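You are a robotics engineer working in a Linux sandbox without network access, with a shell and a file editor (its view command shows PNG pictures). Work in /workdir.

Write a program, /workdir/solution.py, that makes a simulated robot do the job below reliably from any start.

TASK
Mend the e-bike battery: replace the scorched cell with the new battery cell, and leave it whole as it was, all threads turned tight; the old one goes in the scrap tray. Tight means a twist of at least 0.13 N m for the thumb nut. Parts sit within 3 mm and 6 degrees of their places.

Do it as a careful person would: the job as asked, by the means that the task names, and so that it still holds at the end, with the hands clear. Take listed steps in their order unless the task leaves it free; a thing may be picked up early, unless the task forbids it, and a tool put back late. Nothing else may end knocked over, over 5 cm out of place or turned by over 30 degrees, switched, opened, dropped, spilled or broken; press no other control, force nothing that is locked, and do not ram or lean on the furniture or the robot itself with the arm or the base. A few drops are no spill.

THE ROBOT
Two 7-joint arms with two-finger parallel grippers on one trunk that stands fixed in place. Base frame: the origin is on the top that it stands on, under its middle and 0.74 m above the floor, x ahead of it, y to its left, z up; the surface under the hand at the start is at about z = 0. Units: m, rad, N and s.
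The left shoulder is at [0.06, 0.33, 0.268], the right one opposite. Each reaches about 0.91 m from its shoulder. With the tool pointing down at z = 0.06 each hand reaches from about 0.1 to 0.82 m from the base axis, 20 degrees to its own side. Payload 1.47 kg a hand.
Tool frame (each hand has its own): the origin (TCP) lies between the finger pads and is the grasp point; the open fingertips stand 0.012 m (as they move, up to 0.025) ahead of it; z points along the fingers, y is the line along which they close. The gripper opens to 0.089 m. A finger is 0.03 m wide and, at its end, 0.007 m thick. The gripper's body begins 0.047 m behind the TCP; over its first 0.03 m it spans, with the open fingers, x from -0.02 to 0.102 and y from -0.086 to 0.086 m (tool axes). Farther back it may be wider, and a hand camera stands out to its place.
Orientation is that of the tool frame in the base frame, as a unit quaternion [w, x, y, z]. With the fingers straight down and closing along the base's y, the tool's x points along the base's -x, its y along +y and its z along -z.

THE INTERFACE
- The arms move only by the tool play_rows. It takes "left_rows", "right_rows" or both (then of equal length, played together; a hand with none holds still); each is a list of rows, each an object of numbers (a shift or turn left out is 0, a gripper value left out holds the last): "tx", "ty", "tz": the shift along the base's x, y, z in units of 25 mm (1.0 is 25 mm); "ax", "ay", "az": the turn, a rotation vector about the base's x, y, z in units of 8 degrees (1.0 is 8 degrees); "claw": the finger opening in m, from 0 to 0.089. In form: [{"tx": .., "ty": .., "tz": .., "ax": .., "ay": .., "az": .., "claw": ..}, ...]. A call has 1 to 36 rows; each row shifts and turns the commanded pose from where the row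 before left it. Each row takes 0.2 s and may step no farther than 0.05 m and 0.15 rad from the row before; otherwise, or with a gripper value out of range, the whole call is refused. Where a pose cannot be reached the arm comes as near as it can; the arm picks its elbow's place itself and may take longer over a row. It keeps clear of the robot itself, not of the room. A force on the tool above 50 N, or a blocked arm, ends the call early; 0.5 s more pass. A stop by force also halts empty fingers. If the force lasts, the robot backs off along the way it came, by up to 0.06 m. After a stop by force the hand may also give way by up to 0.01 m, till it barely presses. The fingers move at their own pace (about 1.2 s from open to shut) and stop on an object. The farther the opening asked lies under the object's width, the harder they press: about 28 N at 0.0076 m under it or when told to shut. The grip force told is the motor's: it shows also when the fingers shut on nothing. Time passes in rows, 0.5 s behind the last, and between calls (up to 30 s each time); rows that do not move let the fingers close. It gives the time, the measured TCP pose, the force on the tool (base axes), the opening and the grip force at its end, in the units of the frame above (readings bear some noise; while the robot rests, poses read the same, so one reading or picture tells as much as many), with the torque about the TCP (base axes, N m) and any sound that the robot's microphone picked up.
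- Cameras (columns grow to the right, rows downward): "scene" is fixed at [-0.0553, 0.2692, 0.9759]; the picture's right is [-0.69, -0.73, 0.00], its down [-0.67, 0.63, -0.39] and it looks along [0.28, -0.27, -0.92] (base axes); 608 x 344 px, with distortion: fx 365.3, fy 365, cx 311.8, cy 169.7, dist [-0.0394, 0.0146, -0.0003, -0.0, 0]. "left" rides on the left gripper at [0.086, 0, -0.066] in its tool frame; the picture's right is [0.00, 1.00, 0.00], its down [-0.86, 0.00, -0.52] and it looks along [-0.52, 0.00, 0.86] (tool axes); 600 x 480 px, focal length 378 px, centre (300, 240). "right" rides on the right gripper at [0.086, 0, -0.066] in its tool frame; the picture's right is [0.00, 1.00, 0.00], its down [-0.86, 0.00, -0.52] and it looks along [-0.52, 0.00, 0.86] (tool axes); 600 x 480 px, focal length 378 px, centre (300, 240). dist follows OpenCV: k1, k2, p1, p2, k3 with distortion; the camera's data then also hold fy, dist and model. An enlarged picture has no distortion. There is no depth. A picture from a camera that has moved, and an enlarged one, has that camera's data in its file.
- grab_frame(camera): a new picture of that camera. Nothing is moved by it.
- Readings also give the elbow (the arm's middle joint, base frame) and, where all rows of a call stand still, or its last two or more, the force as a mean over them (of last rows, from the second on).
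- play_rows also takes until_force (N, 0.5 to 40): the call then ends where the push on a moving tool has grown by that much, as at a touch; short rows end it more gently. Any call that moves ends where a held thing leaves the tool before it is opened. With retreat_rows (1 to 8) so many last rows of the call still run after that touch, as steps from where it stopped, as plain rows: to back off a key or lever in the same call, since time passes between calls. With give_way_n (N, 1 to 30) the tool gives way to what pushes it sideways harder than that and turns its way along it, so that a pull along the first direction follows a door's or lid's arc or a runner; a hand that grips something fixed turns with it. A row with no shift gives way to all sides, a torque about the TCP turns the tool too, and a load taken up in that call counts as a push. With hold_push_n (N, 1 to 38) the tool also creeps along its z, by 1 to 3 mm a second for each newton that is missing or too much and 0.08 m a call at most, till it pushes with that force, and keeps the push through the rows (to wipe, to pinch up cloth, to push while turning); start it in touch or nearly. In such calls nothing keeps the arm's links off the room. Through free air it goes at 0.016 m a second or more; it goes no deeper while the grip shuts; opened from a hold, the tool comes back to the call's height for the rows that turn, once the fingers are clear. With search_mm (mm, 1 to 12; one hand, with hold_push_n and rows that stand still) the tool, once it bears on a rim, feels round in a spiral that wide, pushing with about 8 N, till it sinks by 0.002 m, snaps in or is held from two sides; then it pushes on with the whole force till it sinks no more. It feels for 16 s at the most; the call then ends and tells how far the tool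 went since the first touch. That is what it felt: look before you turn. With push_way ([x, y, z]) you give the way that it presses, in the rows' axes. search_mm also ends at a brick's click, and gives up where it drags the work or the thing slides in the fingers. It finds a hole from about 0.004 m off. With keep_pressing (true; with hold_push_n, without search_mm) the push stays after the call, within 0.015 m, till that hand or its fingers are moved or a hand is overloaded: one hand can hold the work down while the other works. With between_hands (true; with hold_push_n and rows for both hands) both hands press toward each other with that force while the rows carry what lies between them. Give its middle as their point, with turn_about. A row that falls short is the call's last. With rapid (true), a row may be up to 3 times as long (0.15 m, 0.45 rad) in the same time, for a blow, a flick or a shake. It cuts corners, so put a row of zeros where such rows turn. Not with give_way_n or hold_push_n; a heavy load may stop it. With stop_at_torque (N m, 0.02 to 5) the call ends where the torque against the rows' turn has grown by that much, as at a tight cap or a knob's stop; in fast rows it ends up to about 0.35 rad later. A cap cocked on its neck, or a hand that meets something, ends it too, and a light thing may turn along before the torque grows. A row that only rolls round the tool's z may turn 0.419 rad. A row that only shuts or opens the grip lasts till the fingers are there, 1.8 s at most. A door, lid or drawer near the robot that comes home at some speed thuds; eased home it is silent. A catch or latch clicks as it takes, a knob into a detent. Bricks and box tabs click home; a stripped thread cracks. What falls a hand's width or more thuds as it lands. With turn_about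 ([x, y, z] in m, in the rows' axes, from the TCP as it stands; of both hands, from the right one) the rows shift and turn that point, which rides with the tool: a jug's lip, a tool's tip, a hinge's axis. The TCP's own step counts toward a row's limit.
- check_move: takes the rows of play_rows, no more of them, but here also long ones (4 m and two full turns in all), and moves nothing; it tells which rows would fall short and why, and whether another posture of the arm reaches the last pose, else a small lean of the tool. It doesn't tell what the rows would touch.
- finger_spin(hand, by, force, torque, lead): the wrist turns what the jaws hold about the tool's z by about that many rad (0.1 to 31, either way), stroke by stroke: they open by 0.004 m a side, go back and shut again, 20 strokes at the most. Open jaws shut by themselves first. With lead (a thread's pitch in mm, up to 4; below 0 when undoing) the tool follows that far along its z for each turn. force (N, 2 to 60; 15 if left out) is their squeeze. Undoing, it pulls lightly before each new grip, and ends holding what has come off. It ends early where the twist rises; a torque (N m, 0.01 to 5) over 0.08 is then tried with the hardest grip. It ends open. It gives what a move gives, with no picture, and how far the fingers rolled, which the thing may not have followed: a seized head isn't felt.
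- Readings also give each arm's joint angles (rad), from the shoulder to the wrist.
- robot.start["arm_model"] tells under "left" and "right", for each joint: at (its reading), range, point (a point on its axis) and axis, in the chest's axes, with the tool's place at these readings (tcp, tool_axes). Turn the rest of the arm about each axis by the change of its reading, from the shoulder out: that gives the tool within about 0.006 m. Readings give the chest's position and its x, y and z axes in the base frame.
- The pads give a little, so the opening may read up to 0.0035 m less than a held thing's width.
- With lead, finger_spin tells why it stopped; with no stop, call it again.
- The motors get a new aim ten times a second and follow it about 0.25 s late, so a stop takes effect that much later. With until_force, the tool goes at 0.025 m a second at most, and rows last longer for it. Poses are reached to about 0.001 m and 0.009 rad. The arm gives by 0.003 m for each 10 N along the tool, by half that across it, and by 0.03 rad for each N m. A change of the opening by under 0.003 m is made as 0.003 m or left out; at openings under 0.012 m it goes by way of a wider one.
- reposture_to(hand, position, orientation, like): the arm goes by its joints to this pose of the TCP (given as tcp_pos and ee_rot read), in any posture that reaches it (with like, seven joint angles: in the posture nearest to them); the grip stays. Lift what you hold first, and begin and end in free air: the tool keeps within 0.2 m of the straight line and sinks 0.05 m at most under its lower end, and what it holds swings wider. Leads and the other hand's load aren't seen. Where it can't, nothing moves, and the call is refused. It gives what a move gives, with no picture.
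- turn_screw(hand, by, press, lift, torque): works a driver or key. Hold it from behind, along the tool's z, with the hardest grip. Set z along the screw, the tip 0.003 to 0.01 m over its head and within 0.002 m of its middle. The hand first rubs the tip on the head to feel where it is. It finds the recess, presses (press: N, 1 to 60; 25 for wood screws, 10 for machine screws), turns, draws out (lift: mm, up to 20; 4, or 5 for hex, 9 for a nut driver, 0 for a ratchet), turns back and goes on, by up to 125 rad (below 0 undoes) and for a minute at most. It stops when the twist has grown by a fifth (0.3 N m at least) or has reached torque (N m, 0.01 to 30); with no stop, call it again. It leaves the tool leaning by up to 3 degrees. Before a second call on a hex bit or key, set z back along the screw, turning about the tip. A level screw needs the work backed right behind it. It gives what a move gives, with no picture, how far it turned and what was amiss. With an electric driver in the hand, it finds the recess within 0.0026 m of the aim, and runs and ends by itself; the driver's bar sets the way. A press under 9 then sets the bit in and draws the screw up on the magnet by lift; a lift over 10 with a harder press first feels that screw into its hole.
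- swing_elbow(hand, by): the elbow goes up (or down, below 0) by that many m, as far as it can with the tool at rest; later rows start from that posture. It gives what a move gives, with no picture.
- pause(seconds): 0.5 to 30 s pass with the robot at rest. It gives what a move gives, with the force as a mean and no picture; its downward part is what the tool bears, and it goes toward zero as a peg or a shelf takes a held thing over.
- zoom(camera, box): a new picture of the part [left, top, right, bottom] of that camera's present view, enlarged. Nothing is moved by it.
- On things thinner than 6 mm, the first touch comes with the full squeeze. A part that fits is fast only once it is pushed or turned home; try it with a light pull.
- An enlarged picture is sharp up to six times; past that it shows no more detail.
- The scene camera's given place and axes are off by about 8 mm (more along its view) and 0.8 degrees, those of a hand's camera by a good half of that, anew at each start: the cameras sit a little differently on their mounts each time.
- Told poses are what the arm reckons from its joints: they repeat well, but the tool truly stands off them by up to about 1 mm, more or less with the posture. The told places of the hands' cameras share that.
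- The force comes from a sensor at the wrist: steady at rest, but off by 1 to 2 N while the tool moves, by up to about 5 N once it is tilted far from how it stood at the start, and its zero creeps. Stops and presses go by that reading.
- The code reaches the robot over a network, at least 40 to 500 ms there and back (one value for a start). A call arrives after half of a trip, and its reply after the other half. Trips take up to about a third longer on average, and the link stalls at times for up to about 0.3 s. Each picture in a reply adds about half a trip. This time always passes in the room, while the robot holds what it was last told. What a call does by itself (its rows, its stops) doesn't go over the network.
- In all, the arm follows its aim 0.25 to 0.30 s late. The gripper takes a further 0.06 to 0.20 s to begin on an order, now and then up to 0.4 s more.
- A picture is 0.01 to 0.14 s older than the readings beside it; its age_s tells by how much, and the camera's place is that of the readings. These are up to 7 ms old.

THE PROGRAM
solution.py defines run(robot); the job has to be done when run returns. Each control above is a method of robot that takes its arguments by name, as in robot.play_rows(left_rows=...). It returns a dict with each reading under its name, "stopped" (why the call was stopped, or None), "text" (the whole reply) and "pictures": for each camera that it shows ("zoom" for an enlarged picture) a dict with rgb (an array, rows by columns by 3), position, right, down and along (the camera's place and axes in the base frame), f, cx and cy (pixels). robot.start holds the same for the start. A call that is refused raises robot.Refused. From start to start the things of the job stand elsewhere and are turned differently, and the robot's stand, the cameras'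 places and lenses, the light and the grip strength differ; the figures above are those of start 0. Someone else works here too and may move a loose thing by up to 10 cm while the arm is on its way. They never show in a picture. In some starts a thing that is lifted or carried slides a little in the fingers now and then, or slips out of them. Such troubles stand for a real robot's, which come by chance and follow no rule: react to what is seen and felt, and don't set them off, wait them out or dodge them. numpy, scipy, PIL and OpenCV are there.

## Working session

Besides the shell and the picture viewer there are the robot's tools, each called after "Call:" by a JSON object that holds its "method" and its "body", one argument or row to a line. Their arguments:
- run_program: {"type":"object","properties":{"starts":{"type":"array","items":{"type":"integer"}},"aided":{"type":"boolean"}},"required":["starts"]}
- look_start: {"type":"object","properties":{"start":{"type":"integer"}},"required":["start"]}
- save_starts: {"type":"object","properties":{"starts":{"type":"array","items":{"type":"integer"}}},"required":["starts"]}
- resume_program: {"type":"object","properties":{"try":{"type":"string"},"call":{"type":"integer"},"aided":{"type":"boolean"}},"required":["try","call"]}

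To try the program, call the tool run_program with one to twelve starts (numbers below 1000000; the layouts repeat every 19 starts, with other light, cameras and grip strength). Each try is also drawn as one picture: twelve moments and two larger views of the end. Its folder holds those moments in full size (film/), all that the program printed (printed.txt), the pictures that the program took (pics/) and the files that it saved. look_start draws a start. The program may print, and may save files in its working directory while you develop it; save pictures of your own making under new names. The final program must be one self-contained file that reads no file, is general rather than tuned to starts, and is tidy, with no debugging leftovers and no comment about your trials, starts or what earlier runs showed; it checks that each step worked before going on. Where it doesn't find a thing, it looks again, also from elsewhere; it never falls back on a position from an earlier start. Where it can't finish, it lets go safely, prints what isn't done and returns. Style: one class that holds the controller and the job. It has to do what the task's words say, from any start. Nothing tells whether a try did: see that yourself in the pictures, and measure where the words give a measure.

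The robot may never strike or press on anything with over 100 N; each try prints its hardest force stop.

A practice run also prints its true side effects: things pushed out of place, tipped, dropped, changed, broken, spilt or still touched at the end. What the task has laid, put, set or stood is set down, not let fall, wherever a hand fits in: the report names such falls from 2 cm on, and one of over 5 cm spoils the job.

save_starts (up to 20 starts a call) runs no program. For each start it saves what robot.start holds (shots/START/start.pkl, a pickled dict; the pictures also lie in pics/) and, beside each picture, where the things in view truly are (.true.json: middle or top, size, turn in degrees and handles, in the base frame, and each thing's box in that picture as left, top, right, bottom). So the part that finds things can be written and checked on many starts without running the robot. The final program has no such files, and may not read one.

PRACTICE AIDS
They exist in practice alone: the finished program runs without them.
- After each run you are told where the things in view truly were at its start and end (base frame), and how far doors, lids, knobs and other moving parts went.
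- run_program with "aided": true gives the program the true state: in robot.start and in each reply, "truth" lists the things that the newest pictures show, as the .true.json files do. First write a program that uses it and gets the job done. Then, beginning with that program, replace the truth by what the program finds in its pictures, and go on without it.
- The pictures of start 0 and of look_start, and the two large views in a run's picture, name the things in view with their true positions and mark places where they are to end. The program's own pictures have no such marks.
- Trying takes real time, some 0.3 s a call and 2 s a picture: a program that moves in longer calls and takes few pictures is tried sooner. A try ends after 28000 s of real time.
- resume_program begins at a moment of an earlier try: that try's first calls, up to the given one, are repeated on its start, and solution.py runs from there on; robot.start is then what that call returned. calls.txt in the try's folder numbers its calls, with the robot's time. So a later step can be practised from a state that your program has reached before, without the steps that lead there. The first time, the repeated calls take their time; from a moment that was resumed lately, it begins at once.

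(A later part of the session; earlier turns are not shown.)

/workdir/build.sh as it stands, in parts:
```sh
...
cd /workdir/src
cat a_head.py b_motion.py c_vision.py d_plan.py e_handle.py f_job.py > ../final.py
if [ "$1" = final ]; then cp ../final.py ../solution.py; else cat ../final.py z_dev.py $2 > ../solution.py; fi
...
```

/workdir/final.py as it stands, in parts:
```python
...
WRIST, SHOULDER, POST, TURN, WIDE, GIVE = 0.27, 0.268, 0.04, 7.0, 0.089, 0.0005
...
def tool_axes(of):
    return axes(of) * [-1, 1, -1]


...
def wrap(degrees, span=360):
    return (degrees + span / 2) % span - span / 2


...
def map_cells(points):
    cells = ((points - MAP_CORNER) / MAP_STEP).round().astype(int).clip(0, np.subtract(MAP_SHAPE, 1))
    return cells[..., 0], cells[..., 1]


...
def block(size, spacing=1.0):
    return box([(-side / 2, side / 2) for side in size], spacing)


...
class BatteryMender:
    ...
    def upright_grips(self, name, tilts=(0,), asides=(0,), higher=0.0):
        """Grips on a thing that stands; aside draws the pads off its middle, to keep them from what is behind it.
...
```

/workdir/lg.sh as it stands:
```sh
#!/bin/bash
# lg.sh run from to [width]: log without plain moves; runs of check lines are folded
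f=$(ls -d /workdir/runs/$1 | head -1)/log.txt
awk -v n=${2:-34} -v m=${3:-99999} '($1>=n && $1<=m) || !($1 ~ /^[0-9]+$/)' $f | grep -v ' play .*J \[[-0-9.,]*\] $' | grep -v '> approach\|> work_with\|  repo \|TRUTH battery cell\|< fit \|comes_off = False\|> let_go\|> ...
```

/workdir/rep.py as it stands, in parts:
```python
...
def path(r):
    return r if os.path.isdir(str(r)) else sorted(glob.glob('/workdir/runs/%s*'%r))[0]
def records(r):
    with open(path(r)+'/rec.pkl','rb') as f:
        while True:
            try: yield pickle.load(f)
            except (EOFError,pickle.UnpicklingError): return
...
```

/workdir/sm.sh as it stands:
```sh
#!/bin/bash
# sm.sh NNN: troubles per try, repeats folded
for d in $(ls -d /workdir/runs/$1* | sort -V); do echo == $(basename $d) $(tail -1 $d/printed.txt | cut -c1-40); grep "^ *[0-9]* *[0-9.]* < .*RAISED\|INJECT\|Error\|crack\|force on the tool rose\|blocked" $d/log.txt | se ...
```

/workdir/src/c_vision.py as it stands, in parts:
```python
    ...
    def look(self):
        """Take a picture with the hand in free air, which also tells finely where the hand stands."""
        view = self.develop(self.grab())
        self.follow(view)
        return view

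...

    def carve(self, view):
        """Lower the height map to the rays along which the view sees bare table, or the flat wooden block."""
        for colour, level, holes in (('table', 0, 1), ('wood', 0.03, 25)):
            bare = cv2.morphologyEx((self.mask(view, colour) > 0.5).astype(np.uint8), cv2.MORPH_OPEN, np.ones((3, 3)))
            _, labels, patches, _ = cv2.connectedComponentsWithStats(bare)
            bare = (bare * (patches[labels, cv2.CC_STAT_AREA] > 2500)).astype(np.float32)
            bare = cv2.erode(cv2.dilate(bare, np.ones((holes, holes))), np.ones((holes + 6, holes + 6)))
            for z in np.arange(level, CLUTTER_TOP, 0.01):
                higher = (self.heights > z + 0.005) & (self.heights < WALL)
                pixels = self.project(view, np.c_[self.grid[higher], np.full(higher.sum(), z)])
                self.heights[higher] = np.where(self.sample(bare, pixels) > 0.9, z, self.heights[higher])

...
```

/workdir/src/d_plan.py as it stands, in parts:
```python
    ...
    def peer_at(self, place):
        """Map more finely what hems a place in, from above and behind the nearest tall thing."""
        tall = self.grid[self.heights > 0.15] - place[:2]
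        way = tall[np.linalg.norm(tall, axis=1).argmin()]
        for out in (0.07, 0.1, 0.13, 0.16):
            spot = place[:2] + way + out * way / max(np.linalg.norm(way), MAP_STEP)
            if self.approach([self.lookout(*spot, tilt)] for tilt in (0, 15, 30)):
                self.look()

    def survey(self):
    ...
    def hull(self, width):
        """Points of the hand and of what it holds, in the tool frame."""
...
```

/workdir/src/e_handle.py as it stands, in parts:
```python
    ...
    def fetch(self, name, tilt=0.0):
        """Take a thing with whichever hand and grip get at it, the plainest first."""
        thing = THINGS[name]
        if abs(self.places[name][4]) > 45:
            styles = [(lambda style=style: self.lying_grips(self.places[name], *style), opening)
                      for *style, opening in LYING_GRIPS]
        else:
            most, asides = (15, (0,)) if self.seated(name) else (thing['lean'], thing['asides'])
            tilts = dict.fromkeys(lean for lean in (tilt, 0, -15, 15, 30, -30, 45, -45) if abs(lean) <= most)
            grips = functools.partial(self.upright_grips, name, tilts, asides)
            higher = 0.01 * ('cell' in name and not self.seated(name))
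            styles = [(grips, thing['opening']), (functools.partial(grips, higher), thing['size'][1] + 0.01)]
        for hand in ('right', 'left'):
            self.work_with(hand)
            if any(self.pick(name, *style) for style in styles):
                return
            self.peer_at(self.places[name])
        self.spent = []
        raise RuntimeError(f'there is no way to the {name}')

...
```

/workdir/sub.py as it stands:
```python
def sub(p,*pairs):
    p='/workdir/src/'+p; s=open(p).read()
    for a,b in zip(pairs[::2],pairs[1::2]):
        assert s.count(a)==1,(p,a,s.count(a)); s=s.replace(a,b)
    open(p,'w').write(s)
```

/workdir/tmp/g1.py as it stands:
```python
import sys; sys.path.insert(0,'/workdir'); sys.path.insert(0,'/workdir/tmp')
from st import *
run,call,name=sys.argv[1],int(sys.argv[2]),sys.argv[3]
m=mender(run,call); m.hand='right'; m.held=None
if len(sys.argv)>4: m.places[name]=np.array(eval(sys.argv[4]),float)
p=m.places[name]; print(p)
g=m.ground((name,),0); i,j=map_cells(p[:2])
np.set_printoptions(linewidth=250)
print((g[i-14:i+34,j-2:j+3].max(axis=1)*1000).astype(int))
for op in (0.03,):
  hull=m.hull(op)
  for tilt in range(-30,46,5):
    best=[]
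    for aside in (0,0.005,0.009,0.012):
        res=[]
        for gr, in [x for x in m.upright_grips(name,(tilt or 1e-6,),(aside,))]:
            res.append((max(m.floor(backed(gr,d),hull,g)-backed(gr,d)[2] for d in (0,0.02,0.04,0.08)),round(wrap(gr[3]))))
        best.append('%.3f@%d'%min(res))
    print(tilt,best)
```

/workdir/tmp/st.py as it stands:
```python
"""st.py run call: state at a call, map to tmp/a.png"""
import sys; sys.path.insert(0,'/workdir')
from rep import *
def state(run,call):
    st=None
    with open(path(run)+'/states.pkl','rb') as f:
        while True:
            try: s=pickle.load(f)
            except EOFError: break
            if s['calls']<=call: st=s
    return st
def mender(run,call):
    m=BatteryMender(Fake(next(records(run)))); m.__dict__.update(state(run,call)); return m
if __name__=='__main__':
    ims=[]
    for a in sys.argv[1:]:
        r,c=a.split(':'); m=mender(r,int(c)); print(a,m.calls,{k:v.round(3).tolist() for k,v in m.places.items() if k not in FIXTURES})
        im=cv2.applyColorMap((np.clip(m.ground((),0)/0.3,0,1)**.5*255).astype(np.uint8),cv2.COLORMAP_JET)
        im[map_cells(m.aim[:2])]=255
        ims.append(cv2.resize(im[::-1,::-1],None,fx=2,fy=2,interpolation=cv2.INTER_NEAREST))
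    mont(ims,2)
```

```bash
cd /workdir; python tmp/g1.py 056_start266 613 'second nut'; cat >> tmp/g1.py <<'E'
for tilt,aside in ((30,0.009),(30,0),(15,0.009),(0,0.009),(40,0.005)):
    res=[]
    for gr, in m.upright_grips(name,(tilt or 1e-6,),(aside,)):
        pts=hull@tool_axes(gr).T+gr[:3]; e=g[map_cells(pts[:,:2])]-pts[:,2]; k=e.argmax()
        res.append((e[k].round(3),round(wrap(gr[3])),hull[k].round(3).tolist(),pts[k].round(3).tolist()))
    print(tilt,aside,*sorted(res)[:3],sep='\n   ')
E
python tmp/g1.py 056_start266 613 'second nut' | tail -20
```

```text
[   0.3296   -0.0057    0.006  -180.        0.    ]
[  0   0   0   0   0   0   0   0   0   0   0   0   0   0   0   0   0  19  39  59  70  79  90  90  90 100 109 119 129 129 140 140 150 159 159 170 180 189 200 209 209 219 230 239 239 209 170 170]
-30 ['0.053@-70', '0.047@-55', '0.047@-70', '0.047@-70']
-25 ['0.039@-55', '0.049@-70', '0.039@-55', '0.044@65']
-20 ['0.047@-10', '0.047@-25', '0.037@-55', '0.037@80']
-15 ['0.038@-10', '0.038@-25', '0.038@-40', '0.035@5']
-10 ['0.029@-10', '0.029@-25', '0.029@-40', '0.029@-40']
-5 ['0.020@-10', '0.020@-10', '0.020@-25', '0.020@-40']
0 ['0.017@-10', '0.027@-10', '0.037@-115', '0.025@125']
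5 ['0.017@-10', '0.027@-10', '0.027@-10', '0.035@-145']
10 ['0.018@5', '0.026@-10', '0.028@-10', '0.028@140']
15 ['0.032@-25', '0.037@-160', '0.027@155', '0.019@140']
20 ['0.029@-175', '0.023@170', '0.013@-175', '0.009@-175']
25 ['0.024@170', '0.014@170', '0.012@170', '0.002@170']
30 ['0.021@170', '0.011@170', '0.010@170', '0.010@-175']
35 ['0.019@170', '0.018@170', '0.018@170', '0.018@-175']
40 ['0.027@-175', '0.027@-175', '0.027@-175', '0.027@-175']
45 ['0.036@-175', '0.036@-175', '0.035@-130', '0.033@-130']
30
   0
   (np.float64(0.021), 170, [0.017, -0.015, 0.025], [0.359, 0.005, 0.019])
   (np.float64(0.031), -175, [0.017, 0.015, 0.025], [0.358, -0.018, 0.019])
   (np.float64(0.031), -160, [0.017, 0.015, 0.025], [0.36, -0.01, 0.019])
15
   0.009
   (np.float64(0.027), 155, [0.105, -0.02, -0.047], [0.411, -0.021, 0.103])
   (np.float64(0.027), 170, [0.105, -0.02, -0.047], [0.412, 0.0, 0.103])
   (np.float64(0.029), 140, [0.017, -0.015, 0.025], [0.35, -0.003, 0.011])
0
   0.009
   (np.float64(0.037), -115, [0.006, 0.024, 0.025], [0.35, -0.019, 0.003])
   (np.float64(0.037), -10, [-0.017, -0.015, 0.025], [0.353, -0.025, 0.003])
   (np.float64(0.045), 140, [0.083, -0.02, -0.047], [0.399, -0.038, 0.075])
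40
   0.005
   (np.float64(0.027), -175, [-0.057, -0.02, -0.085], [0.225, 0.005, 0.06])
   (np.float64(0.027), 170, [-0.057, -0.02, -0.085], [0.231, 0.032, 0.06])
   (np.float64(0.03), -160, [-0.057, 0.01, -0.096], [0.229, -0.053, 0.068])
```

```bash
cd /workdir; cat > tmp/e37.py <<'E'
from sub import sub
sub('c_vision.py','''    def carve(self, view):
        """Lower the height map to the rays along which the view sees bare table, or the flat wooden block."""
''','''    def carve(self, view, margin=3):
        """Lower the height map to the rays that meet bare table or flat wood, but for a margin of some pixels."""
''','''            bare = cv2.erode(cv2.dilate(bare, np.ones((holes, holes))), np.ones((holes + 6, holes + 6)))
''','''            bare = cv2.erode(cv2.dilate(bare, np.ones((holes, holes))), np.ones((holes + 2 * margin,) * 2))
''')
sub('d_plan.py','''for tilt in (0, 15, 30)):
                self.look()
''','''for tilt in (0, 15, 30)):
                self.carve(self.look(), 0)
''')
sub('e_handle.py','(tilt, 0, -15, 15, 30, -30, 45, -45)','(tilt, 0, -15, 15, 30, -30, 24, 45, -45)')
E
PYTHONPATH=. python tmp/e37.py; ./build.sh; python res.py 053_start266 580
```

```text
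1564 final.py
1564 final.py
state at call 580 step 9
```

Call:
{"method": "resume_program", "body": {
  "try": "053_start266",
  "call": 580,
  "aided": true
}}

```text
start 266: the program ran to its end; ended at 1570 s after 286 calls; force stops 0; side effects: none; picture: runs/057_start266/film.png
truly, at the start (base frame, m): battery cell middle [0.003, 0.233, 0.035], turned -59.0 degrees; battery cover middle [0.225, 0.08, 0.06], turned -90.0 degrees; pack scrap top [0.175, -0.213, 0.004], turned -69.0 degrees; battery leaflet middle [0.472, 0.137, 0.133], turned -101.0 degrees; cell block middle [0.225, 0.41, 0.011], turned -90.0 degrees; scrap tray middle [0.175, -0.213, 0.013], turned -69.0 degrees
truly, at the end (base frame, m): battery cell middle [0.225, 0.188, 0.043], turned -90.0 degrees; battery cell middle [0.225, 0.164, 0.043], turned -90.0 degrees; battery cell middle [0.225, 0.14, 0.043], turned -90.0 degrees; battery cell middle [0.225, 0.116, 0.043], turned -90.0 degrees; battery cell middle [0.225, 0.092, 0.043], turned -84.0 degrees; battery cell middle [0.225, 0.068, 0.043], turned -89.0 degrees; battery cell middle [0.225, 0.044, 0.043], turned -90.0 degrees; battery cell middle [0.225, 0.02, 0.043], turned -90.0 degrees; battery cell middle [0.225, -0.004, 0.043], turned -90.0 degrees; battery cell middle [0.225, -0.028, 0.043], turned -90.0 degrees; contact rail middle [0.225, 0.081, 0.083], turned -90.0 degrees; battery cover middle [0.225, 0.08, 0.06], turned -90.0 degrees; scorched cell middle [0.176, -0.211, 0.039], turned -142.0 degrees; pack scrap top [0.175, -0.213, 0.004], turned -69.0 degrees; scrap tray middle [0.175, -0.213, 0.013], turned -69.0 degrees
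The battery is mended.
```

```bash
cd /workdir; grep "TRUTH battery leaflet" runs/057_start266/log.txt | head -3; ./sm.sh 057; cp -r src src_057; sed -i 's/^INJECT = .*/INJECT = 0.13/; s/^LIMIT = .*/LIMIT = 1200/' src/z_dev.py; ./build.sh
```

```text
 617 1060.3      TRUTH battery leaflet [0.472, 0.137, 0.133] -101.0 0
== 057_start266 The battery is mended.
636 the second nut slipped
1564 final.py
```

Call:
{"method": "run_program", "body": {
  "starts": [295,302,303,304,306,307,308,309,310,311,312,313],
  "aided": true
}}

```text
start 295: the program ran to its end; ended at 851 s after 379 calls; force stops 0; side effects: none; picture: runs/058_start295/film.png
truly, at the start (base frame, m): battery cell middle [0.211, 0.025, 0.035], turned 41.0 degrees; battery cover middle [0.275, 0.03, 0.06], turned -90.0 degrees; pack scrap top [0.146, -0.098, 0.004], turned 10.0 degrees; battery leaflet middle [0.495, -0.024, 0.133], turned -91.0 degrees; cell block middle [0.275, 0.36, 0.011], turned -90.0 degrees; scrap tray middle [0.146, -0.098, 0.013], turned 10.0 degrees
truly, at the end (base frame, m): battery cell middle [0.275, 0.042, 0.043], turned 19.0 degrees; battery cover middle [0.275, 0.03, 0.06], turned -90.0 degrees; scorched cell middle [0.147, -0.1, 0.039], turned -111.0 degrees; pack scrap top [0.146, -0.098, 0.004], turned 10.0 degrees; battery leaflet middle [0.495, -0.024, 0.133], turned -91.0 degrees
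The battery is mended.

start 302: the program ran to its end; ended at 1129 s after 663 calls; force stops 0; side effects: none; picture: runs/058_start302/film.png
truly, at the start (base frame, m): battery cell middle [0.188, 0.028, 0.035], turned 70.0 degrees; battery cover middle [0.275, 0.03, 0.06], turned -90.0 degrees; pack scrap top [0.159, -0.239, 0.004], turned -96.0 degrees; battery leaflet middle [0.583, -0.027, 0.133], turned -100.0 degrees; scrap tray middle [0.159, -0.239, 0.013], turned -96.0 degrees
truly, at the end (base frame, m): battery cell middle [0.275, 0.042, 0.043], turned 44.0 degrees; battery cover middle [0.275, 0.03, 0.06], turned -90.0 degrees; scorched cell middle [0.166, -0.231, 0.039], turned -119.0 degrees; pack scrap top [0.159, -0.239, 0.004], turned -96.0 degrees; scrap tray middle [0.159, -0.239, 0.013], turned -96.0 degrees
The battery is mended.

start 303: the program ran to its end; ended at 736 s after 358 calls; force stops 0; side effects: none; picture: runs/058_start303/film.png
truly, at the start (base frame, m): battery cell middle [0.233, 0.197, 0.035], turned 17.0 degrees; battery cover middle [0.175, 0.03, 0.06], turned -90.0 degrees; pack scrap top [0.299, -0.229, 0.004], turned -51.0 degrees; battery leaflet middle [0.505, 0.106, 0.133], turned -93.0 degrees; scrap tray middle [0.299, -0.229, 0.013], turned -51.0 degrees; cell block middle [0.175, 0.36, 0.011], turned -90.0 degrees
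truly, at the end (base frame, m): battery cell middle [0.175, 0.042, 0.043], turned 20.0 degrees; battery cover middle [0.175, 0.03, 0.06], turned -90.0 degrees; scorched cell middle [0.298, -0.228, 0.039], turned -157.0 degrees; pack scrap top [0.299, -0.229, 0.004], turned -51.0 degrees; scrap tray middle [0.299, -0.229, 0.013], turned -51.0 degrees
The battery is mended.

start 304: the program ran to its end; ended at 754 s after 376 calls; force stops 0; side effects: none; picture: runs/058_start304/film.png
truly, at the start (base frame, m): battery cell middle [0.003, 0.233, 0.035], turned -59.0 degrees; battery cover middle [0.225, 0.08, 0.06], turned -90.0 degrees; pack scrap top [0.175, -0.213, 0.004], turned -69.0 degrees; battery leaflet middle [0.472, 0.137, 0.133], turned -101.0 degrees; cell block middle [0.225, 0.41, 0.011], turned -90.0 degrees; scrap tray middle [0.175, -0.213, 0.013], turned -69.0 degrees
truly, at the end (base frame, m): 
Stopped because there is no way to the bar. Not done: put the bar back on; put the second nut back on; put the first nut back on; put the cover back on

start 306: the program ran to its end; ended at 903 s after 409 calls; force stops 0; side effects: none; picture: runs/058_start306/film.png
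truly, at the start (base frame, m): battery cell middle [0.12, -0.036, 0.035], turned -122.0 degrees; battery cover middle [0.275, 0.03, 0.06], turned -90.0 degrees; pack scrap top [0.164, -0.206, 0.004], turned -72.0 degrees; battery leaflet middle [0.512, -0.03, 0.133], turned -79.0 degrees; cell block middle [0.275, 0.36, 0.011], turned -90.0 degrees; scrap tray middle [0.164, -0.206, 0.013], turned -72.0 degrees
truly, at the end (base frame, m): battery cover middle [0.275, 0.03, 0.06], turned -90.0 degrees; scorched cell middle [0.162, -0.208, 0.039], turned -179.0 degrees; pack scrap top [0.164, -0.206, 0.004], turned -72.0 degrees; battery leaflet middle [0.512, -0.03, 0.133], turned -79.0 degrees; scrap tray middle [0.164, -0.206, 0.013], turned -72.0 degrees
The battery is mended.

start 307: the program ran to its end; ended at 1804 s after 696 calls; force stops 0; side effects: none; picture: runs/058_start307/film.png
truly, at the start (base frame, m): battery cell middle [0.136, 0.144, 0.035], turned -12.0 degrees; battery cover middle [0.275, 0.13, 0.06], turned -90.0 degrees; pack scrap top [0.337, -0.177, 0.004], turned -66.0 degrees; battery leaflet middle [0.462, 0.264, 0.133], turned -89.0 degrees; cell block middle [0.275, 0.46, 0.011], turned -90.0 degrees; scrap tray middle [0.337, -0.177, 0.013], turned -66.0 degrees
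truly, at the end (base frame, m): 
Stopped because the cover does not stay in sight. Not done: put the cover back on

start 308: the program ran to its end; ended at 440 s after 240 calls; force stops 0; side effects: none; picture: runs/058_start308/film.png
truly, at the start (base frame, m): battery cell middle [0.4, 0.372, 0.035], turned 24.0 degrees; battery cover middle [0.225, 0.18, 0.06], turned -90.0 degrees; pack scrap top [0.341, -0.077, 0.004], turned -94.0 degrees; battery leaflet middle [0.507, 0.091, 0.133], turned -92.0 degrees; cell block middle [0.225, 0.51, 0.011], turned -90.0 degrees; scrap tray middle [0.341, -0.077, 0.013], turned -94.0 degrees
truly, at the end (base frame, m): 
Stopped because the right arm fell short. Not done: take the bar off; find the scorched cell; put the scorched cell in the scrap tray; fit the new cell; put the bar back on; put the second nut back on; put the first nut back on; put the cover back on

start 309: the program ran to its end; ended at 1063 s after 445 calls; force stops 0; side effects: none; picture: runs/058_start309/film.png
truly, at the start (base frame, m): battery cell middle [0.366, 0.053, 0.035], turned 165.0 degrees; battery cover middle [0.275, 0.18, 0.06], turned -90.0 degrees; pack scrap top [0.294, -0.145, 0.004], turned -90.0 degrees; battery leaflet middle [0.556, 0.299, 0.133], turned -71.0 degrees; cell block middle [0.275, 0.51, 0.011], turned -90.0 degrees; scrap tray middle [0.294, -0.145, 0.013], turned -90.0 degrees
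truly, at the end (base frame, m): battery cover middle [0.275, 0.18, 0.06], turned -90.0 degrees; scorched cell middle [0.294, -0.144, 0.039], turned -141.0 degrees; pack scrap top [0.294, -0.145, 0.004], turned -90.0 degrees; scrap tray middle [0.294, -0.145, 0.013], turned -90.0 degrees
The battery is mended.

start 310: the program ran to its end; ended at 937 s after 430 calls; force stops 0; side effects: none; picture: runs/058_start310/film.png
truly, at the start (base frame, m): battery cover middle [0.225, 0.18, 0.06], turned -90.0 degrees; pack scrap top [0.165, -0.137, 0.004], turned -108.0 degrees; battery leaflet middle [0.509, 0.139, 0.133], turned -107.0 degrees; cell block middle [0.225, 0.51, 0.011], turned -90.0 degrees; scrap tray middle [0.165, -0.137, 0.013], turned -108.0 degrees
truly, at the end (base frame, m): 
The battery is mended.

start 311: the program ran to its end; ended at 1453 s after 798 calls; force stops 0; side effects: none; picture: runs/058_start311/film.png
truly, at the start (base frame, m): battery cell middle [0.066, 0.16, 0.035], turned 60.0 degrees; battery cover middle [0.175, 0.13, 0.06], turned -90.0 degrees; battery leaflet middle [0.405, 0.244, 0.133], turned -73.0 degrees; cell block middle [0.175, 0.46, 0.011], turned -90.0 degrees
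truly, at the end (base frame, m): 
The battery is mended.

start 312: the program ran to its end; ended at 1035 s after 408 calls; force stops 0; side effects: none; picture: runs/058_start312/film.png
truly, at the start (base frame, m): battery cell middle [0.442, 0.303, 0.035], turned 10.0 degrees; battery cover middle [0.275, 0.08, 0.06], turned -90.0 degrees; pack scrap top [0.257, -0.247, 0.004], turned -81.0 degrees; battery leaflet middle [0.483, 0.001, 0.133], turned -92.0 degrees; cell block middle [0.275, 0.41, 0.011], turned -90.0 degrees; scrap tray middle [0.257, -0.247, 0.013], turned -81.0 degrees
truly, at the end (base frame, m): 
Stopped because there is no way to the bar. Not done: put the bar back on; put the second nut back on; put the first nut back on; put the cover back on

start 313: the program ran to its end; ended at 613 s after 371 calls; force stops 0; side effects: none; picture: runs/058_start313/film.png
truly, at the start (base frame, m): battery cell middle [0.149, 0.305, 0.035], turned 153.0 degrees; battery cover middle [0.275, 0.13, 0.06], turned -90.0 degrees; pack scrap top [0.143, -0.111, 0.004], turned -57.0 degrees; cell block middle [0.275, 0.46, 0.011], turned -90.0 degrees; battery leaflet middle [0.485, 0.001, 0.133], turned -70.0 degrees
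truly, at the end (base frame, m): 
Stopped because there is no room for the new cell. Not done: fit the new cell; put the bar back on; put the second nut back on; put the first nut back on; put the cover back on
```

```bash
cd /workdir; ./sm.sh 058 420; echo; ./lg.sh 058_start308 140 245 190 | grep -v "TRUTH [^c]" | head -50
```

```text
== 058_start295 The battery is mended.
229 INJECT bar 27 of 55; 231 the bar slipped
== 058_start302 The battery is mended.
173 the old cell slipped; 330 the first nut slipped; 446 INJECT first nut 4 of 27; 448 the first nut slipped x2; 516 INJECT first nut 4 of 19; 518 the first nut slipped
== 058_start303 The battery is mended.
== 058_start304 Stopped because there is no way to the b
125 INJECT second nut 4 of 12; 127 the second nut slipped; 209 the right arm fell short; 256 INJECT bar 6 of 10; 258 the bar slipped; 303 there is no way to the bar x3
== 058_start306 The battery is mended.
172 INJECT old cell 9 of 36; 174 the old cell slipped; 331 INJECT first nut 8 of 22; 333 the first nut slipped
== 058_start307 Stopped because the cover does not stay
88 INJECT first nut 17 of 22; 90 the first nut slipped; 314 INJECT first nut 15 of 18; 316 the first nut slipped; 414 INJECT first nut 2 of 15; 416 the first nut slipped; 487 INJECT cover 23 of 46; 489 the cover slipped
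== 058_start308 Stopped because the right arm fell short
136 INJECT second nut 4 of 21; 138 the second nut slipped; 159 INJECT bar 5 of 12; 161 the bar slipped; 191 there is no way to the bar; 209 the right arm fell short x3
== 058_start309 The battery is mended.
48 INJECT cover 2 of 17; 50 the cover slipped; 220 INJECT new cell 0 of 14; 222 the new cell slipped
== 058_start310 The battery is mended.
243 INJECT new cell 13 of 21; 245 the new cell slipped
== 058_start311 The battery is mended.
50 INJECT cover 4 of 25; 52 the cover slipped; 184 INJECT second nut 1 of 19; 186 the second nut slipped; 336 there is no way to the second nut; 382 INJECT second nut 11 of 20; 384 the second nut slipped; 400 INJECT second nut 10 of 17; 402 the second nut slipped; 557 !! the right forearm leant on something, up to 53 N | hardest press of base, trunk or arm so far: 51 N | s; 641 the second nut cannot be brought to its
== 058_start312 Stopped because there is no way to the b
240 INJECT bar 57 of 60; 243 the bar slipped; 335 there is no way to the bar x3
== 058_start313 Stopped because there is no room for the
294 INJECT new cell 1 of 33; 296 the new cell slipped; 344 INJECT new cell 12 of 18; 346 the new cell slipped; 365 there is no room for the new cell x6

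 141 311.1 < spot second nut [<view 141>] [0.2548 0.3146 0.1199 -56.2057 0.0069] 0.3 = [[0.3351 0.418 0.006 0. 0.], 0.6818] 
 141 311.1 > take_off second nut
 141 311.1 > take_off bar
 141 311.1 > fetch bar
 141 311.1 > pick bar ~ 0.045
 146 316.4 < approach = [[0.2256 0.0702 0.2155 -90.0727 0.], [0.2257 0.1802 0.2155 -90.0727 0.], [0.2257 0.1802 0.1055 -90.0727 0.], [0.2257 0.1802 0.1275 -90.0727 0.], [0.2257 0.1802 0.1275
 147 316.4 < spot bar [<view 147>] [0.2257 0.1802 0.0823 -90.0727 0.] 0.14 = [[0.2253 0.1799 0.0823 -90.2164 0.], 0.9796] (0.7s)
 154 323.6 TRUTH contact rail [0.224, 0.18, 0.083] -90.0 0
 155 324.6 > measure_load
 158 327.3 > put_aside
 158 327.3 > put ~
 159 327.3 INJECT bar 5 of 12
 160 329.6 play 7 aim [0.2245 0.1795 0.1281 -90.1003 0.2815] at [0.1603, 0.1066, 0.098] w 0.034 g 0.1 F [0.3, -0.2, 0.2] J [0.7,0.2,0.7,2.3,-0.1,0.7,-0.1] !! heard: thud
 161 331.0 < approach RAISED the bar slipped out of the fingers
 161 331.0 < put RAISED the bar slipped out of the fingers
 161 331.0 < put_aside RAISED the bar slipped out of the fingers
 161 331.0 < take_off RAISED the bar slipped out of the fingers
 161 331.0 > recover
 164 333.5 < spot bar [<view 164>] [0.1604 0.1064 0.0751 -90.1621 -0.1311] 0.3 = [[0.17 0.1185 0.0043 -90.6923 0.], 0.989] (1.6s)
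 164 333.5 > take_off bar
 164 333.5 > fetch bar
 164 333.5 > pick bar ~ 0.045
 165 336.4 < pick = False 
 165 336.4 > pick bar ~ 0.034
 166 337.7 < pick = False 
 168 341.4 < approach = [[0.4938 0.0569 0.36 -138.2672 0.]] 
 171 343.4 < approach = [[0.5232 0.0513 0.36 -140.5407 0.]] 
 174 345.5 < approach = [[0.5527 0.0457 0.36 -142.6735 0.]] 
 177 347.9 < approach = [[0.5822 0.0401 0.36 -144.6727 15.]] 
 180 353.2 > pick bar ~ 0.045
 181 354.6 < pick = False 
 181 354.6 > pick bar ~ 0.034
 182 355.9 < pick = False 
 184 359.0 < approach = [[0.555 0.1203 0.36 -202.9564 0.]] 
 187 361.5 < approach = [[0.585 0.1205 0.36 -201.7571 15.]] 
 190 363.9 < approach = [[0.615 0.1206 0.36 -200.6703 30.]] 
 191 363.9 < fetch RAISED there is no way to the bar
 191 363.9 < take_off RAISED there is no way to the bar
 191 363.9 > recover
 194 367.8 > take_off bar
 194 367.8 > fetch bar
 197 372.7 > pick bar ~ 0.045
 198 374.0 < pick = False 
 198 374.0 > pick bar ~ 0.034
 199 375.3 < pick = False 
 200 375.3 check: right row 16: the arm would meet the robot's body; short by 0.023 m and 0.052 rad; another posture of the arm reaches the last pose)
   ...2 checks
 208 388.8 play 36 aim [-0.2087 0.1936 0.36 -62.8382 0.] at [-0.094, 0.1052, 0.3653] w 0.034 g 0.2 F [-0.1, -0.2, 0.5] J [3.1,-0.1,-1.1,1.7,-0.1,1.5,0.5] !! right hand out of reach, approach
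 209 389.9 paus 0 {'seconds': 0.5} aim [-0.2087 0.1936 0.36 -62.8382 0.] at [-0.094, 0.105, 0.3651] w 0.034 g 0.0 F [-0.2, -0.2, 0.4] J [3.1,-0.1,-1.1,1.7,-0.1,1.5,0.5] 
 209 389.9 < approach RAISED the right arm fell short
```

```bash
cd /workdir; for r in 304:256:262 312:240:250; do IFS=: read s a b <<< $r; ./lg.sh 058_start$s $a $b 170 | grep -v "RAISED\|TRUTH [^c]"; done; python tmp/st.py 058_start304:303 058_start308:191 058_start312:335 058_start313:365 | cut -c1-500; ./lg.sh 058_start311 540 562 230 | grep -v TRUTH; grep -h "leant" runs/05*/log.txt | cut -c1-20,130-400 | head
```

```text
 256 554.4 INJECT bar 6 of 10
 258 558.9 > recover
 261 561.8 < spot bar [<view 261>] [0.2258 0.0798 0.1189 -90.1625 0.5674] 0.3 = [[0.1714 0.1452 0.0043 -94.3328 0.], 0.5389] (4.0s)
 240 539.1 INJECT bar 57 of 60
 243 554.5 > recover
 246 557.1 < spot bar [<view 246>] [0.2736 0.0808 0.1197 -89.6766 -1.0533] 0.3 = [[0.2202 0.1434 0.0043 -94.2761 0.], 0.457] (3.8s)
 248 565.2 < approach = [[0.32 0.08 0.36 -122.3807 50.]] 
 249 565.2 < spot bar [<view 249>] [0.2736 0.0808 0.1197 -89.6766 -1.0533] 0.3 = [[0.229 0.0497 0.0823 -95.8651 0.], 0.6] (3.9s)
 249 565.2 > put_on bar
 249 565.2 > fetch bar 0
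 249 565.2 > pick bar ~ 0.045
058_start304:303 303 {'tray': [0.176, -0.211, 0.013, -69.506, 0.0], 'cover': [0.432, -0.279, 0.046, -149.765, 0.0], 'first nut': [0.33, -0.169, 0.006, -180.0, 0.0], 'second nut': [0.321, 0.211, 0.006, 0.0, 0.0], 'old cell': [0.177, -0.21, 0.039, -180.0, 0.0], 'new cell': [0.226, 0.092, 0.044, -90.112, 0.0], 'bar': [0.168, 0.076, 0.004, -94.486, 0.0]}
058_start308:191 191 {'tray': [0.339, -0.077, 0.013, -93.838, 0.0], 'new cell': [0.4, 0.372, 0.035, -180.0, 0.0], 'cover': [0.38, -0.261, 0.046, -180.89, 0.0], 'first nut': [0.22, -0.071, 0.006, -180.0, 0.0], 'second nut': [0.335, 0.418, 0.006, 0.0, 0.0], 'bar': [0.17, 0.119, 0.004, -90.692, 0.0]}
058_start312:335 335 {'tray': [0.256, -0.247, 0.013, -81.976, 0.0], 'cover': [0.14, 0.07, 0.046, -90.467, 0.0], 'first nut': [0.389, -0.3, 0.006, -180.0, 0.0], 'second nut': [0.351, -0.39, 0.006, -180.0, 0.0], 'old cell': [0.257, -0.246, 0.039, -180.0, 0.0], 'new cell': [0.275, 0.092, 0.042, -89.978, 0.0], 'bar': [0.216, 0.071, 0.004, -94.251, 0.0]}
058_start313:365 365 {'tray': [0.143, -0.109, 0.013, -58.286, 0.0], 'cover': [0.37, -0.257, 0.046, -60.757, 0.0], 'first nut': [0.611, -0.319, 0.006, -180.0, 0.0], 'second nut': [0.521, -0.301, 0.006, -180.0, 0.0], 'bar': [0.17, 0.094, 0.004, -75.484, 0.0], 'old cell': [0.143, -0.109, 0.04, -180.0, 0.0]}
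 543 916.0 < approach = [[0.5046 -0.0798 0.1075 -195.6289 0.], [0.5046 -0.0798 0.0675 -195.6289 0.], [0.5046 -0.0798 0.0275 -195.6289 0.], [0.5046 -0.0798 0.0275 -105.6289 0.], [0.5046 -0.0798 0.0495 -105.6289 0.], [0.5046 -0.0798
 544 916.0 < spot second nut [<view 544>] [0.5046 -0.0798 0.006 -180. 0.] 0.14 = [[0.5047 -0.0806 0.006 -180. 0.], 0.5909] 
 554 931.0 > screw_on second nut
 554 931.0 > tip_over second nut
 554 931.0 > put ~
 556 935.2 < approach = [[0.4989 -0.0911 0.05 -135.058 47.], [0.4989 -0.0911 0.03 -135.058 47.], [0.4989 -0.0911 0.11 -135.058 47.], [0.4989 -0.0911 0.03 -135.058 47.]] (0.6s)
 557 937.5 play 10 {'until_force': 3.0} aim [0.4989 -0.0911 0.012 -135.058 47.] at [0.5006, -0.091, 0.0311] w 0.0197 g 27.6 F [0.2, -0.8, 0.0] J [-0.3,0.7,0.6,2.6,-0.2,-0.7,-0.5] !! the right forearm leant on something, up to 53 N
 557 937.5 < touch_down [0.4989 -0.0911 0.03 -135.058 47.] = 0.00108 
 558 938.9 play 1 aim [0.5006 -0.091 0.0311 -134.8254 47.4848] at [0.5006, -0.0907, 0.0309] w 0.0396 g 0.1 F [0.2, -1.0, 0.7] J [-0.3,0.7,0.6,2.6,-0.2,-0.7,-0.5] !! the right forearm leant on something, up to 21 N | hardest press 
 559 940.2 play 2 aim [0.5006 -0.091 0.1111 -134.8254 47.4848] at [0.5007, -0.0911, 0.1107] w 0.0396 g 0.0 F [0.4, -1.2, 0.6] J [-0.5,0.4,0.9,2.7,-0.3,-0.5,-0.3] !! the right forearm leant on something, up to 13 N | hardest press 
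 560 940.2 < spot second nut [<view 560>] [0.5118 -0.0798 0.006 -134.8254 0.] 0.14 = [[0.5069 -0.0875 0.006 -180. 0.], 1] 
 560 940.2 < screw_on = False (0.8s)
 560 940.2 > fetch second nut 0
 560 940.2 > pick second nut ~ 0.04
 409  738.9       pl3, -0.4] J [0.1,0.2,-0.2,2.5,2.9,0.4,-3.0] !! the right wrist leant on something, up to 21 N
 557  937.5      pla g 27.6 F [0.2, -0.8, 0.0] J [-0.3,0.7,0.6,2.6,-0.2,-0.7,-0.5] !! the right forearm leant on something, up to 53 N | hardest press of base, trunk or arm so far: 51 N | stopped in row 8 (right hand): the arm was blocked (forearm on something outside); the commanded pose i
 558  938.9      pla1.0, 0.7] J [-0.3,0.7,0.6,2.6,-0.2,-0.7,-0.5] !! the right forearm leant on something, up to 21 N | hardest press of base, trunk or arm so far: 51 N
 559  940.2      pla1.2, 0.6] J [-0.5,0.4,0.9,2.7,-0.3,-0.5,-0.3] !! the right forearm leant on something, up to 13 N | hardest press of base, trunk or arm so far: 51 N
```

View /workdir/tmp/a.png

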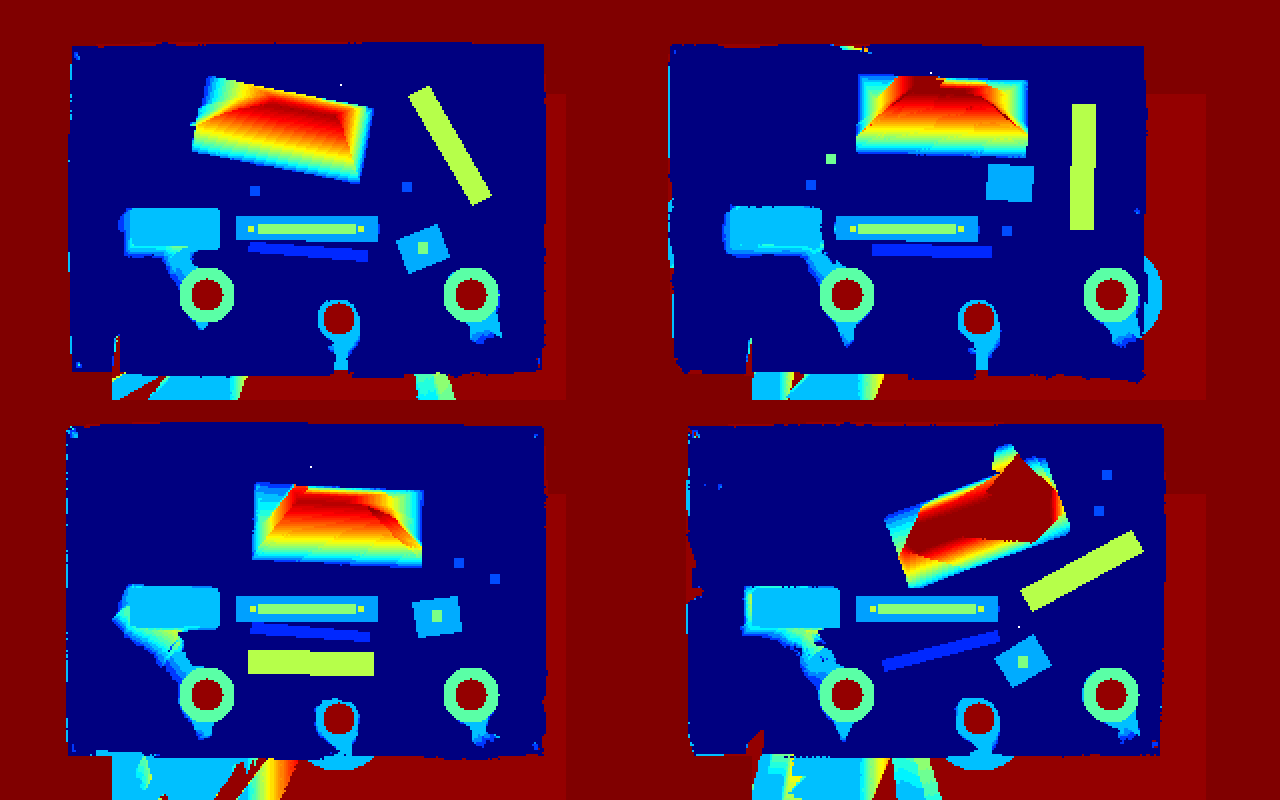

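```bash
cd /workdir; grep -l "leant" runs/*/log.txt; cat > tmp/fk.py <<'E'
import sys; sys.path.insert(0,'/workdir'); sys.path.insert(0,'/workdir/tmp')
from st import *
for a in sys.argv[1:]:
    run,call=a.split(':'); call=int(call); it=records(run); S=next(it)
    for k,(name,arg,rep) in enumerate(it,1):
        if k==call: break
    m=mender(run,call); print({k:v.round(3).tolist() for k,v in m.places.items() if k in('cover','tray','base')})
    model=S['arm_model']['right']; joints=np.array(rep['right_joint angles'])
    turn, shift = np.eye(3), np.array([0, 0, SHOULDER])
    for point, axis, angle in zip(model['point'], model['axis'], joints - model['at']):
        point, axis = turn @ point + shift, turn @ axis
        step = cv2.Rodrigues(axis * angle)[0]
        turn, shift = step @ turn, step @ (shift - point) + point
        print(point.round(3),axis.round(2))
    print('tcp',rep['right_tcp_pos'],rep['text'].split('\n')[-1][:200])
print(model['range'])
E
python tmp/fk.py 058_start311:557 $(grep -l "wrist leant" runs/05*/log.txt | head -1 | cut -d/ -f2):409; ./lg.sh 058_start311 545 660 150 | grep "> \|spot\|TRUTH thumb" | cut -c1-150 | head -50
```

```text
runs/054_start293/log.txt
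runs/058_start311/log.txt
{'base': [0.175, 0.129, 0.012, -90.058, 0.0], 'tray': [0.141, -0.153, 0.013, -112.281, 0.0], 'cover': [0.33, -0.207, 0.046, -90.559, 0.0]}
[ 0.06  -0.33   0.268] [0. 0. 1.]
[ 0.06  -0.33   0.268] [0.28 0.96 0.  ]
[ 0.236 -0.381  0.497] [ 0.6  -0.18  0.78]
[ 0.276 -0.361  0.47 ] [-0.21  0.91  0.37]
[ 0.313 -0.223  0.149] [-0.11  0.35 -0.93]
[ 0.313 -0.223  0.149] [-0.37  0.86  0.37]
[ 0.422 -0.168  0.132] [ 0.53  0.52 -0.68]
tcp [0.5006, -0.091, 0.0311] stopped in row 8 (right hand): the arm was blocked (forearm on something outside); the commanded pose is now the measured one
{'base': [0.275, 0.079, 0.012, -90.038, 0.0], 'tray': [0.256, -0.248, 0.013, -81.913, 0.0], 'cover': [0.14, 0.071, 0.046, -90.397, 0.0]}
[ 0.06  -0.33   0.268] [0. 0. 1.]
[ 0.06  -0.33   0.268] [-0.06  1.    0.  ]
[ 0.107 -0.327  0.557] [0.16 0.01 0.99]
[ 0.159 -0.332  0.549] [ 0.08  1.   -0.02]
[ 0.375 -0.357  0.274] [ 0.43 -0.06 -0.9 ]
[ 0.375 -0.357  0.274] [ 0.11 -0.99  0.11]
[ 0.395 -0.369  0.153] [ 0.73 -0.   -0.68]
tcp [0.5047, -0.3692, 0.0504] chest axes: [[1.0, 0.0, 0.0], [0.0, 1.0, 0.0], [0.0, 0.0, 1.0]]
[[-3.05433, 3.05433], [-2.02458, 2.05949], [-3.05433, 3.05433], [-0.05236, 3.15905], [-3.05433, 3.05433], [-1.65806, 3.10669], [-3.05433, 3.05433]]
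 554 931.0 > screw_on second nut
 554 931.0 > tip_over second nut
 554 931.0 > put ~
 560 940.2 < spot second nut [<view 560>] [0.5118 -0.0798 0.006 -134.8254 0.] 0.14 = [[0.5069 -0.0875 0.006 -180. 0.], 1] 
 560 940.2 > fetch second nut 0
 560 940.2 > pick second nut ~ 0.04
 573 964.6 < spot second nut [<view 573>] [0.5069 -0.0875 0.006 -180. 0.] 0.14 = [[0.5065 -0.0881 0.006 -180. 0.], 1] 
 583 979.7 > screw_on second nut
 584 979.7 > seat ~ 0.007
 590 996.7 > measure_load
 594 1002.9 > turn_over second nut
 594 1002.9 > put_aside
 594 1002.9 > put ~
 602 1015.5 < spot second nut [<view 602>] [0.2699 0.1298 0.0051 -120.1548 0.] 0.14 = [[0.2696 0.1287 0.006 -180. 0.], 1] 
 602 1015.5 > pick second nut ~ 0.04
 606 1020.8 < spot second nut [<view 606>] [0.2696 0.1287 0.006 -180. 0.] 0.14 = [[0.2704 0.128 0.006 -180. 0.], 0.6364] 
 614 1032.8 > tip_over second nut
 614 1032.8 > put ~
 623 1047.0 < spot second nut [<view 623>] [0.28 0.1198 0.006 -74.9316 0.] 0.14 = [[0.28 0.1181 0.006 0. 0.], 0.6591] 
 623 1047.0 > pick second nut ~ 0.04
 627 1052.1 < spot second nut [<view 627>] [0.28 0.1181 0.006 0. 0.] 0.14 = [[0.2808 0.1158 0.006 0. 0.], 0.8864] 
 635 1062.7 > tip_over second nut
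 635 1062.7 > put ~
 641 1075.8 < spot second nut [<view 641>] [0.511 -0.0791 0.006 -135.1755 0.] 0.14 = [[0.5022 -0.0848 0.006 -180. 0.], 1] 
 641 1075.8 > recover
 646 1084.7 > put_on second nut
 646 1084.7 > fetch second nut 0
 646 1084.7 > pick second nut ~ 0.04
 650 1090.7 < spot second nut [<view 650>] [0.5022 -0.0848 0.006 -180. 0.] 0.14 = [[0.502 -0.0847 0.006 -180. 0.], 1] 
 660 1105.7 > screw_on second nut
```

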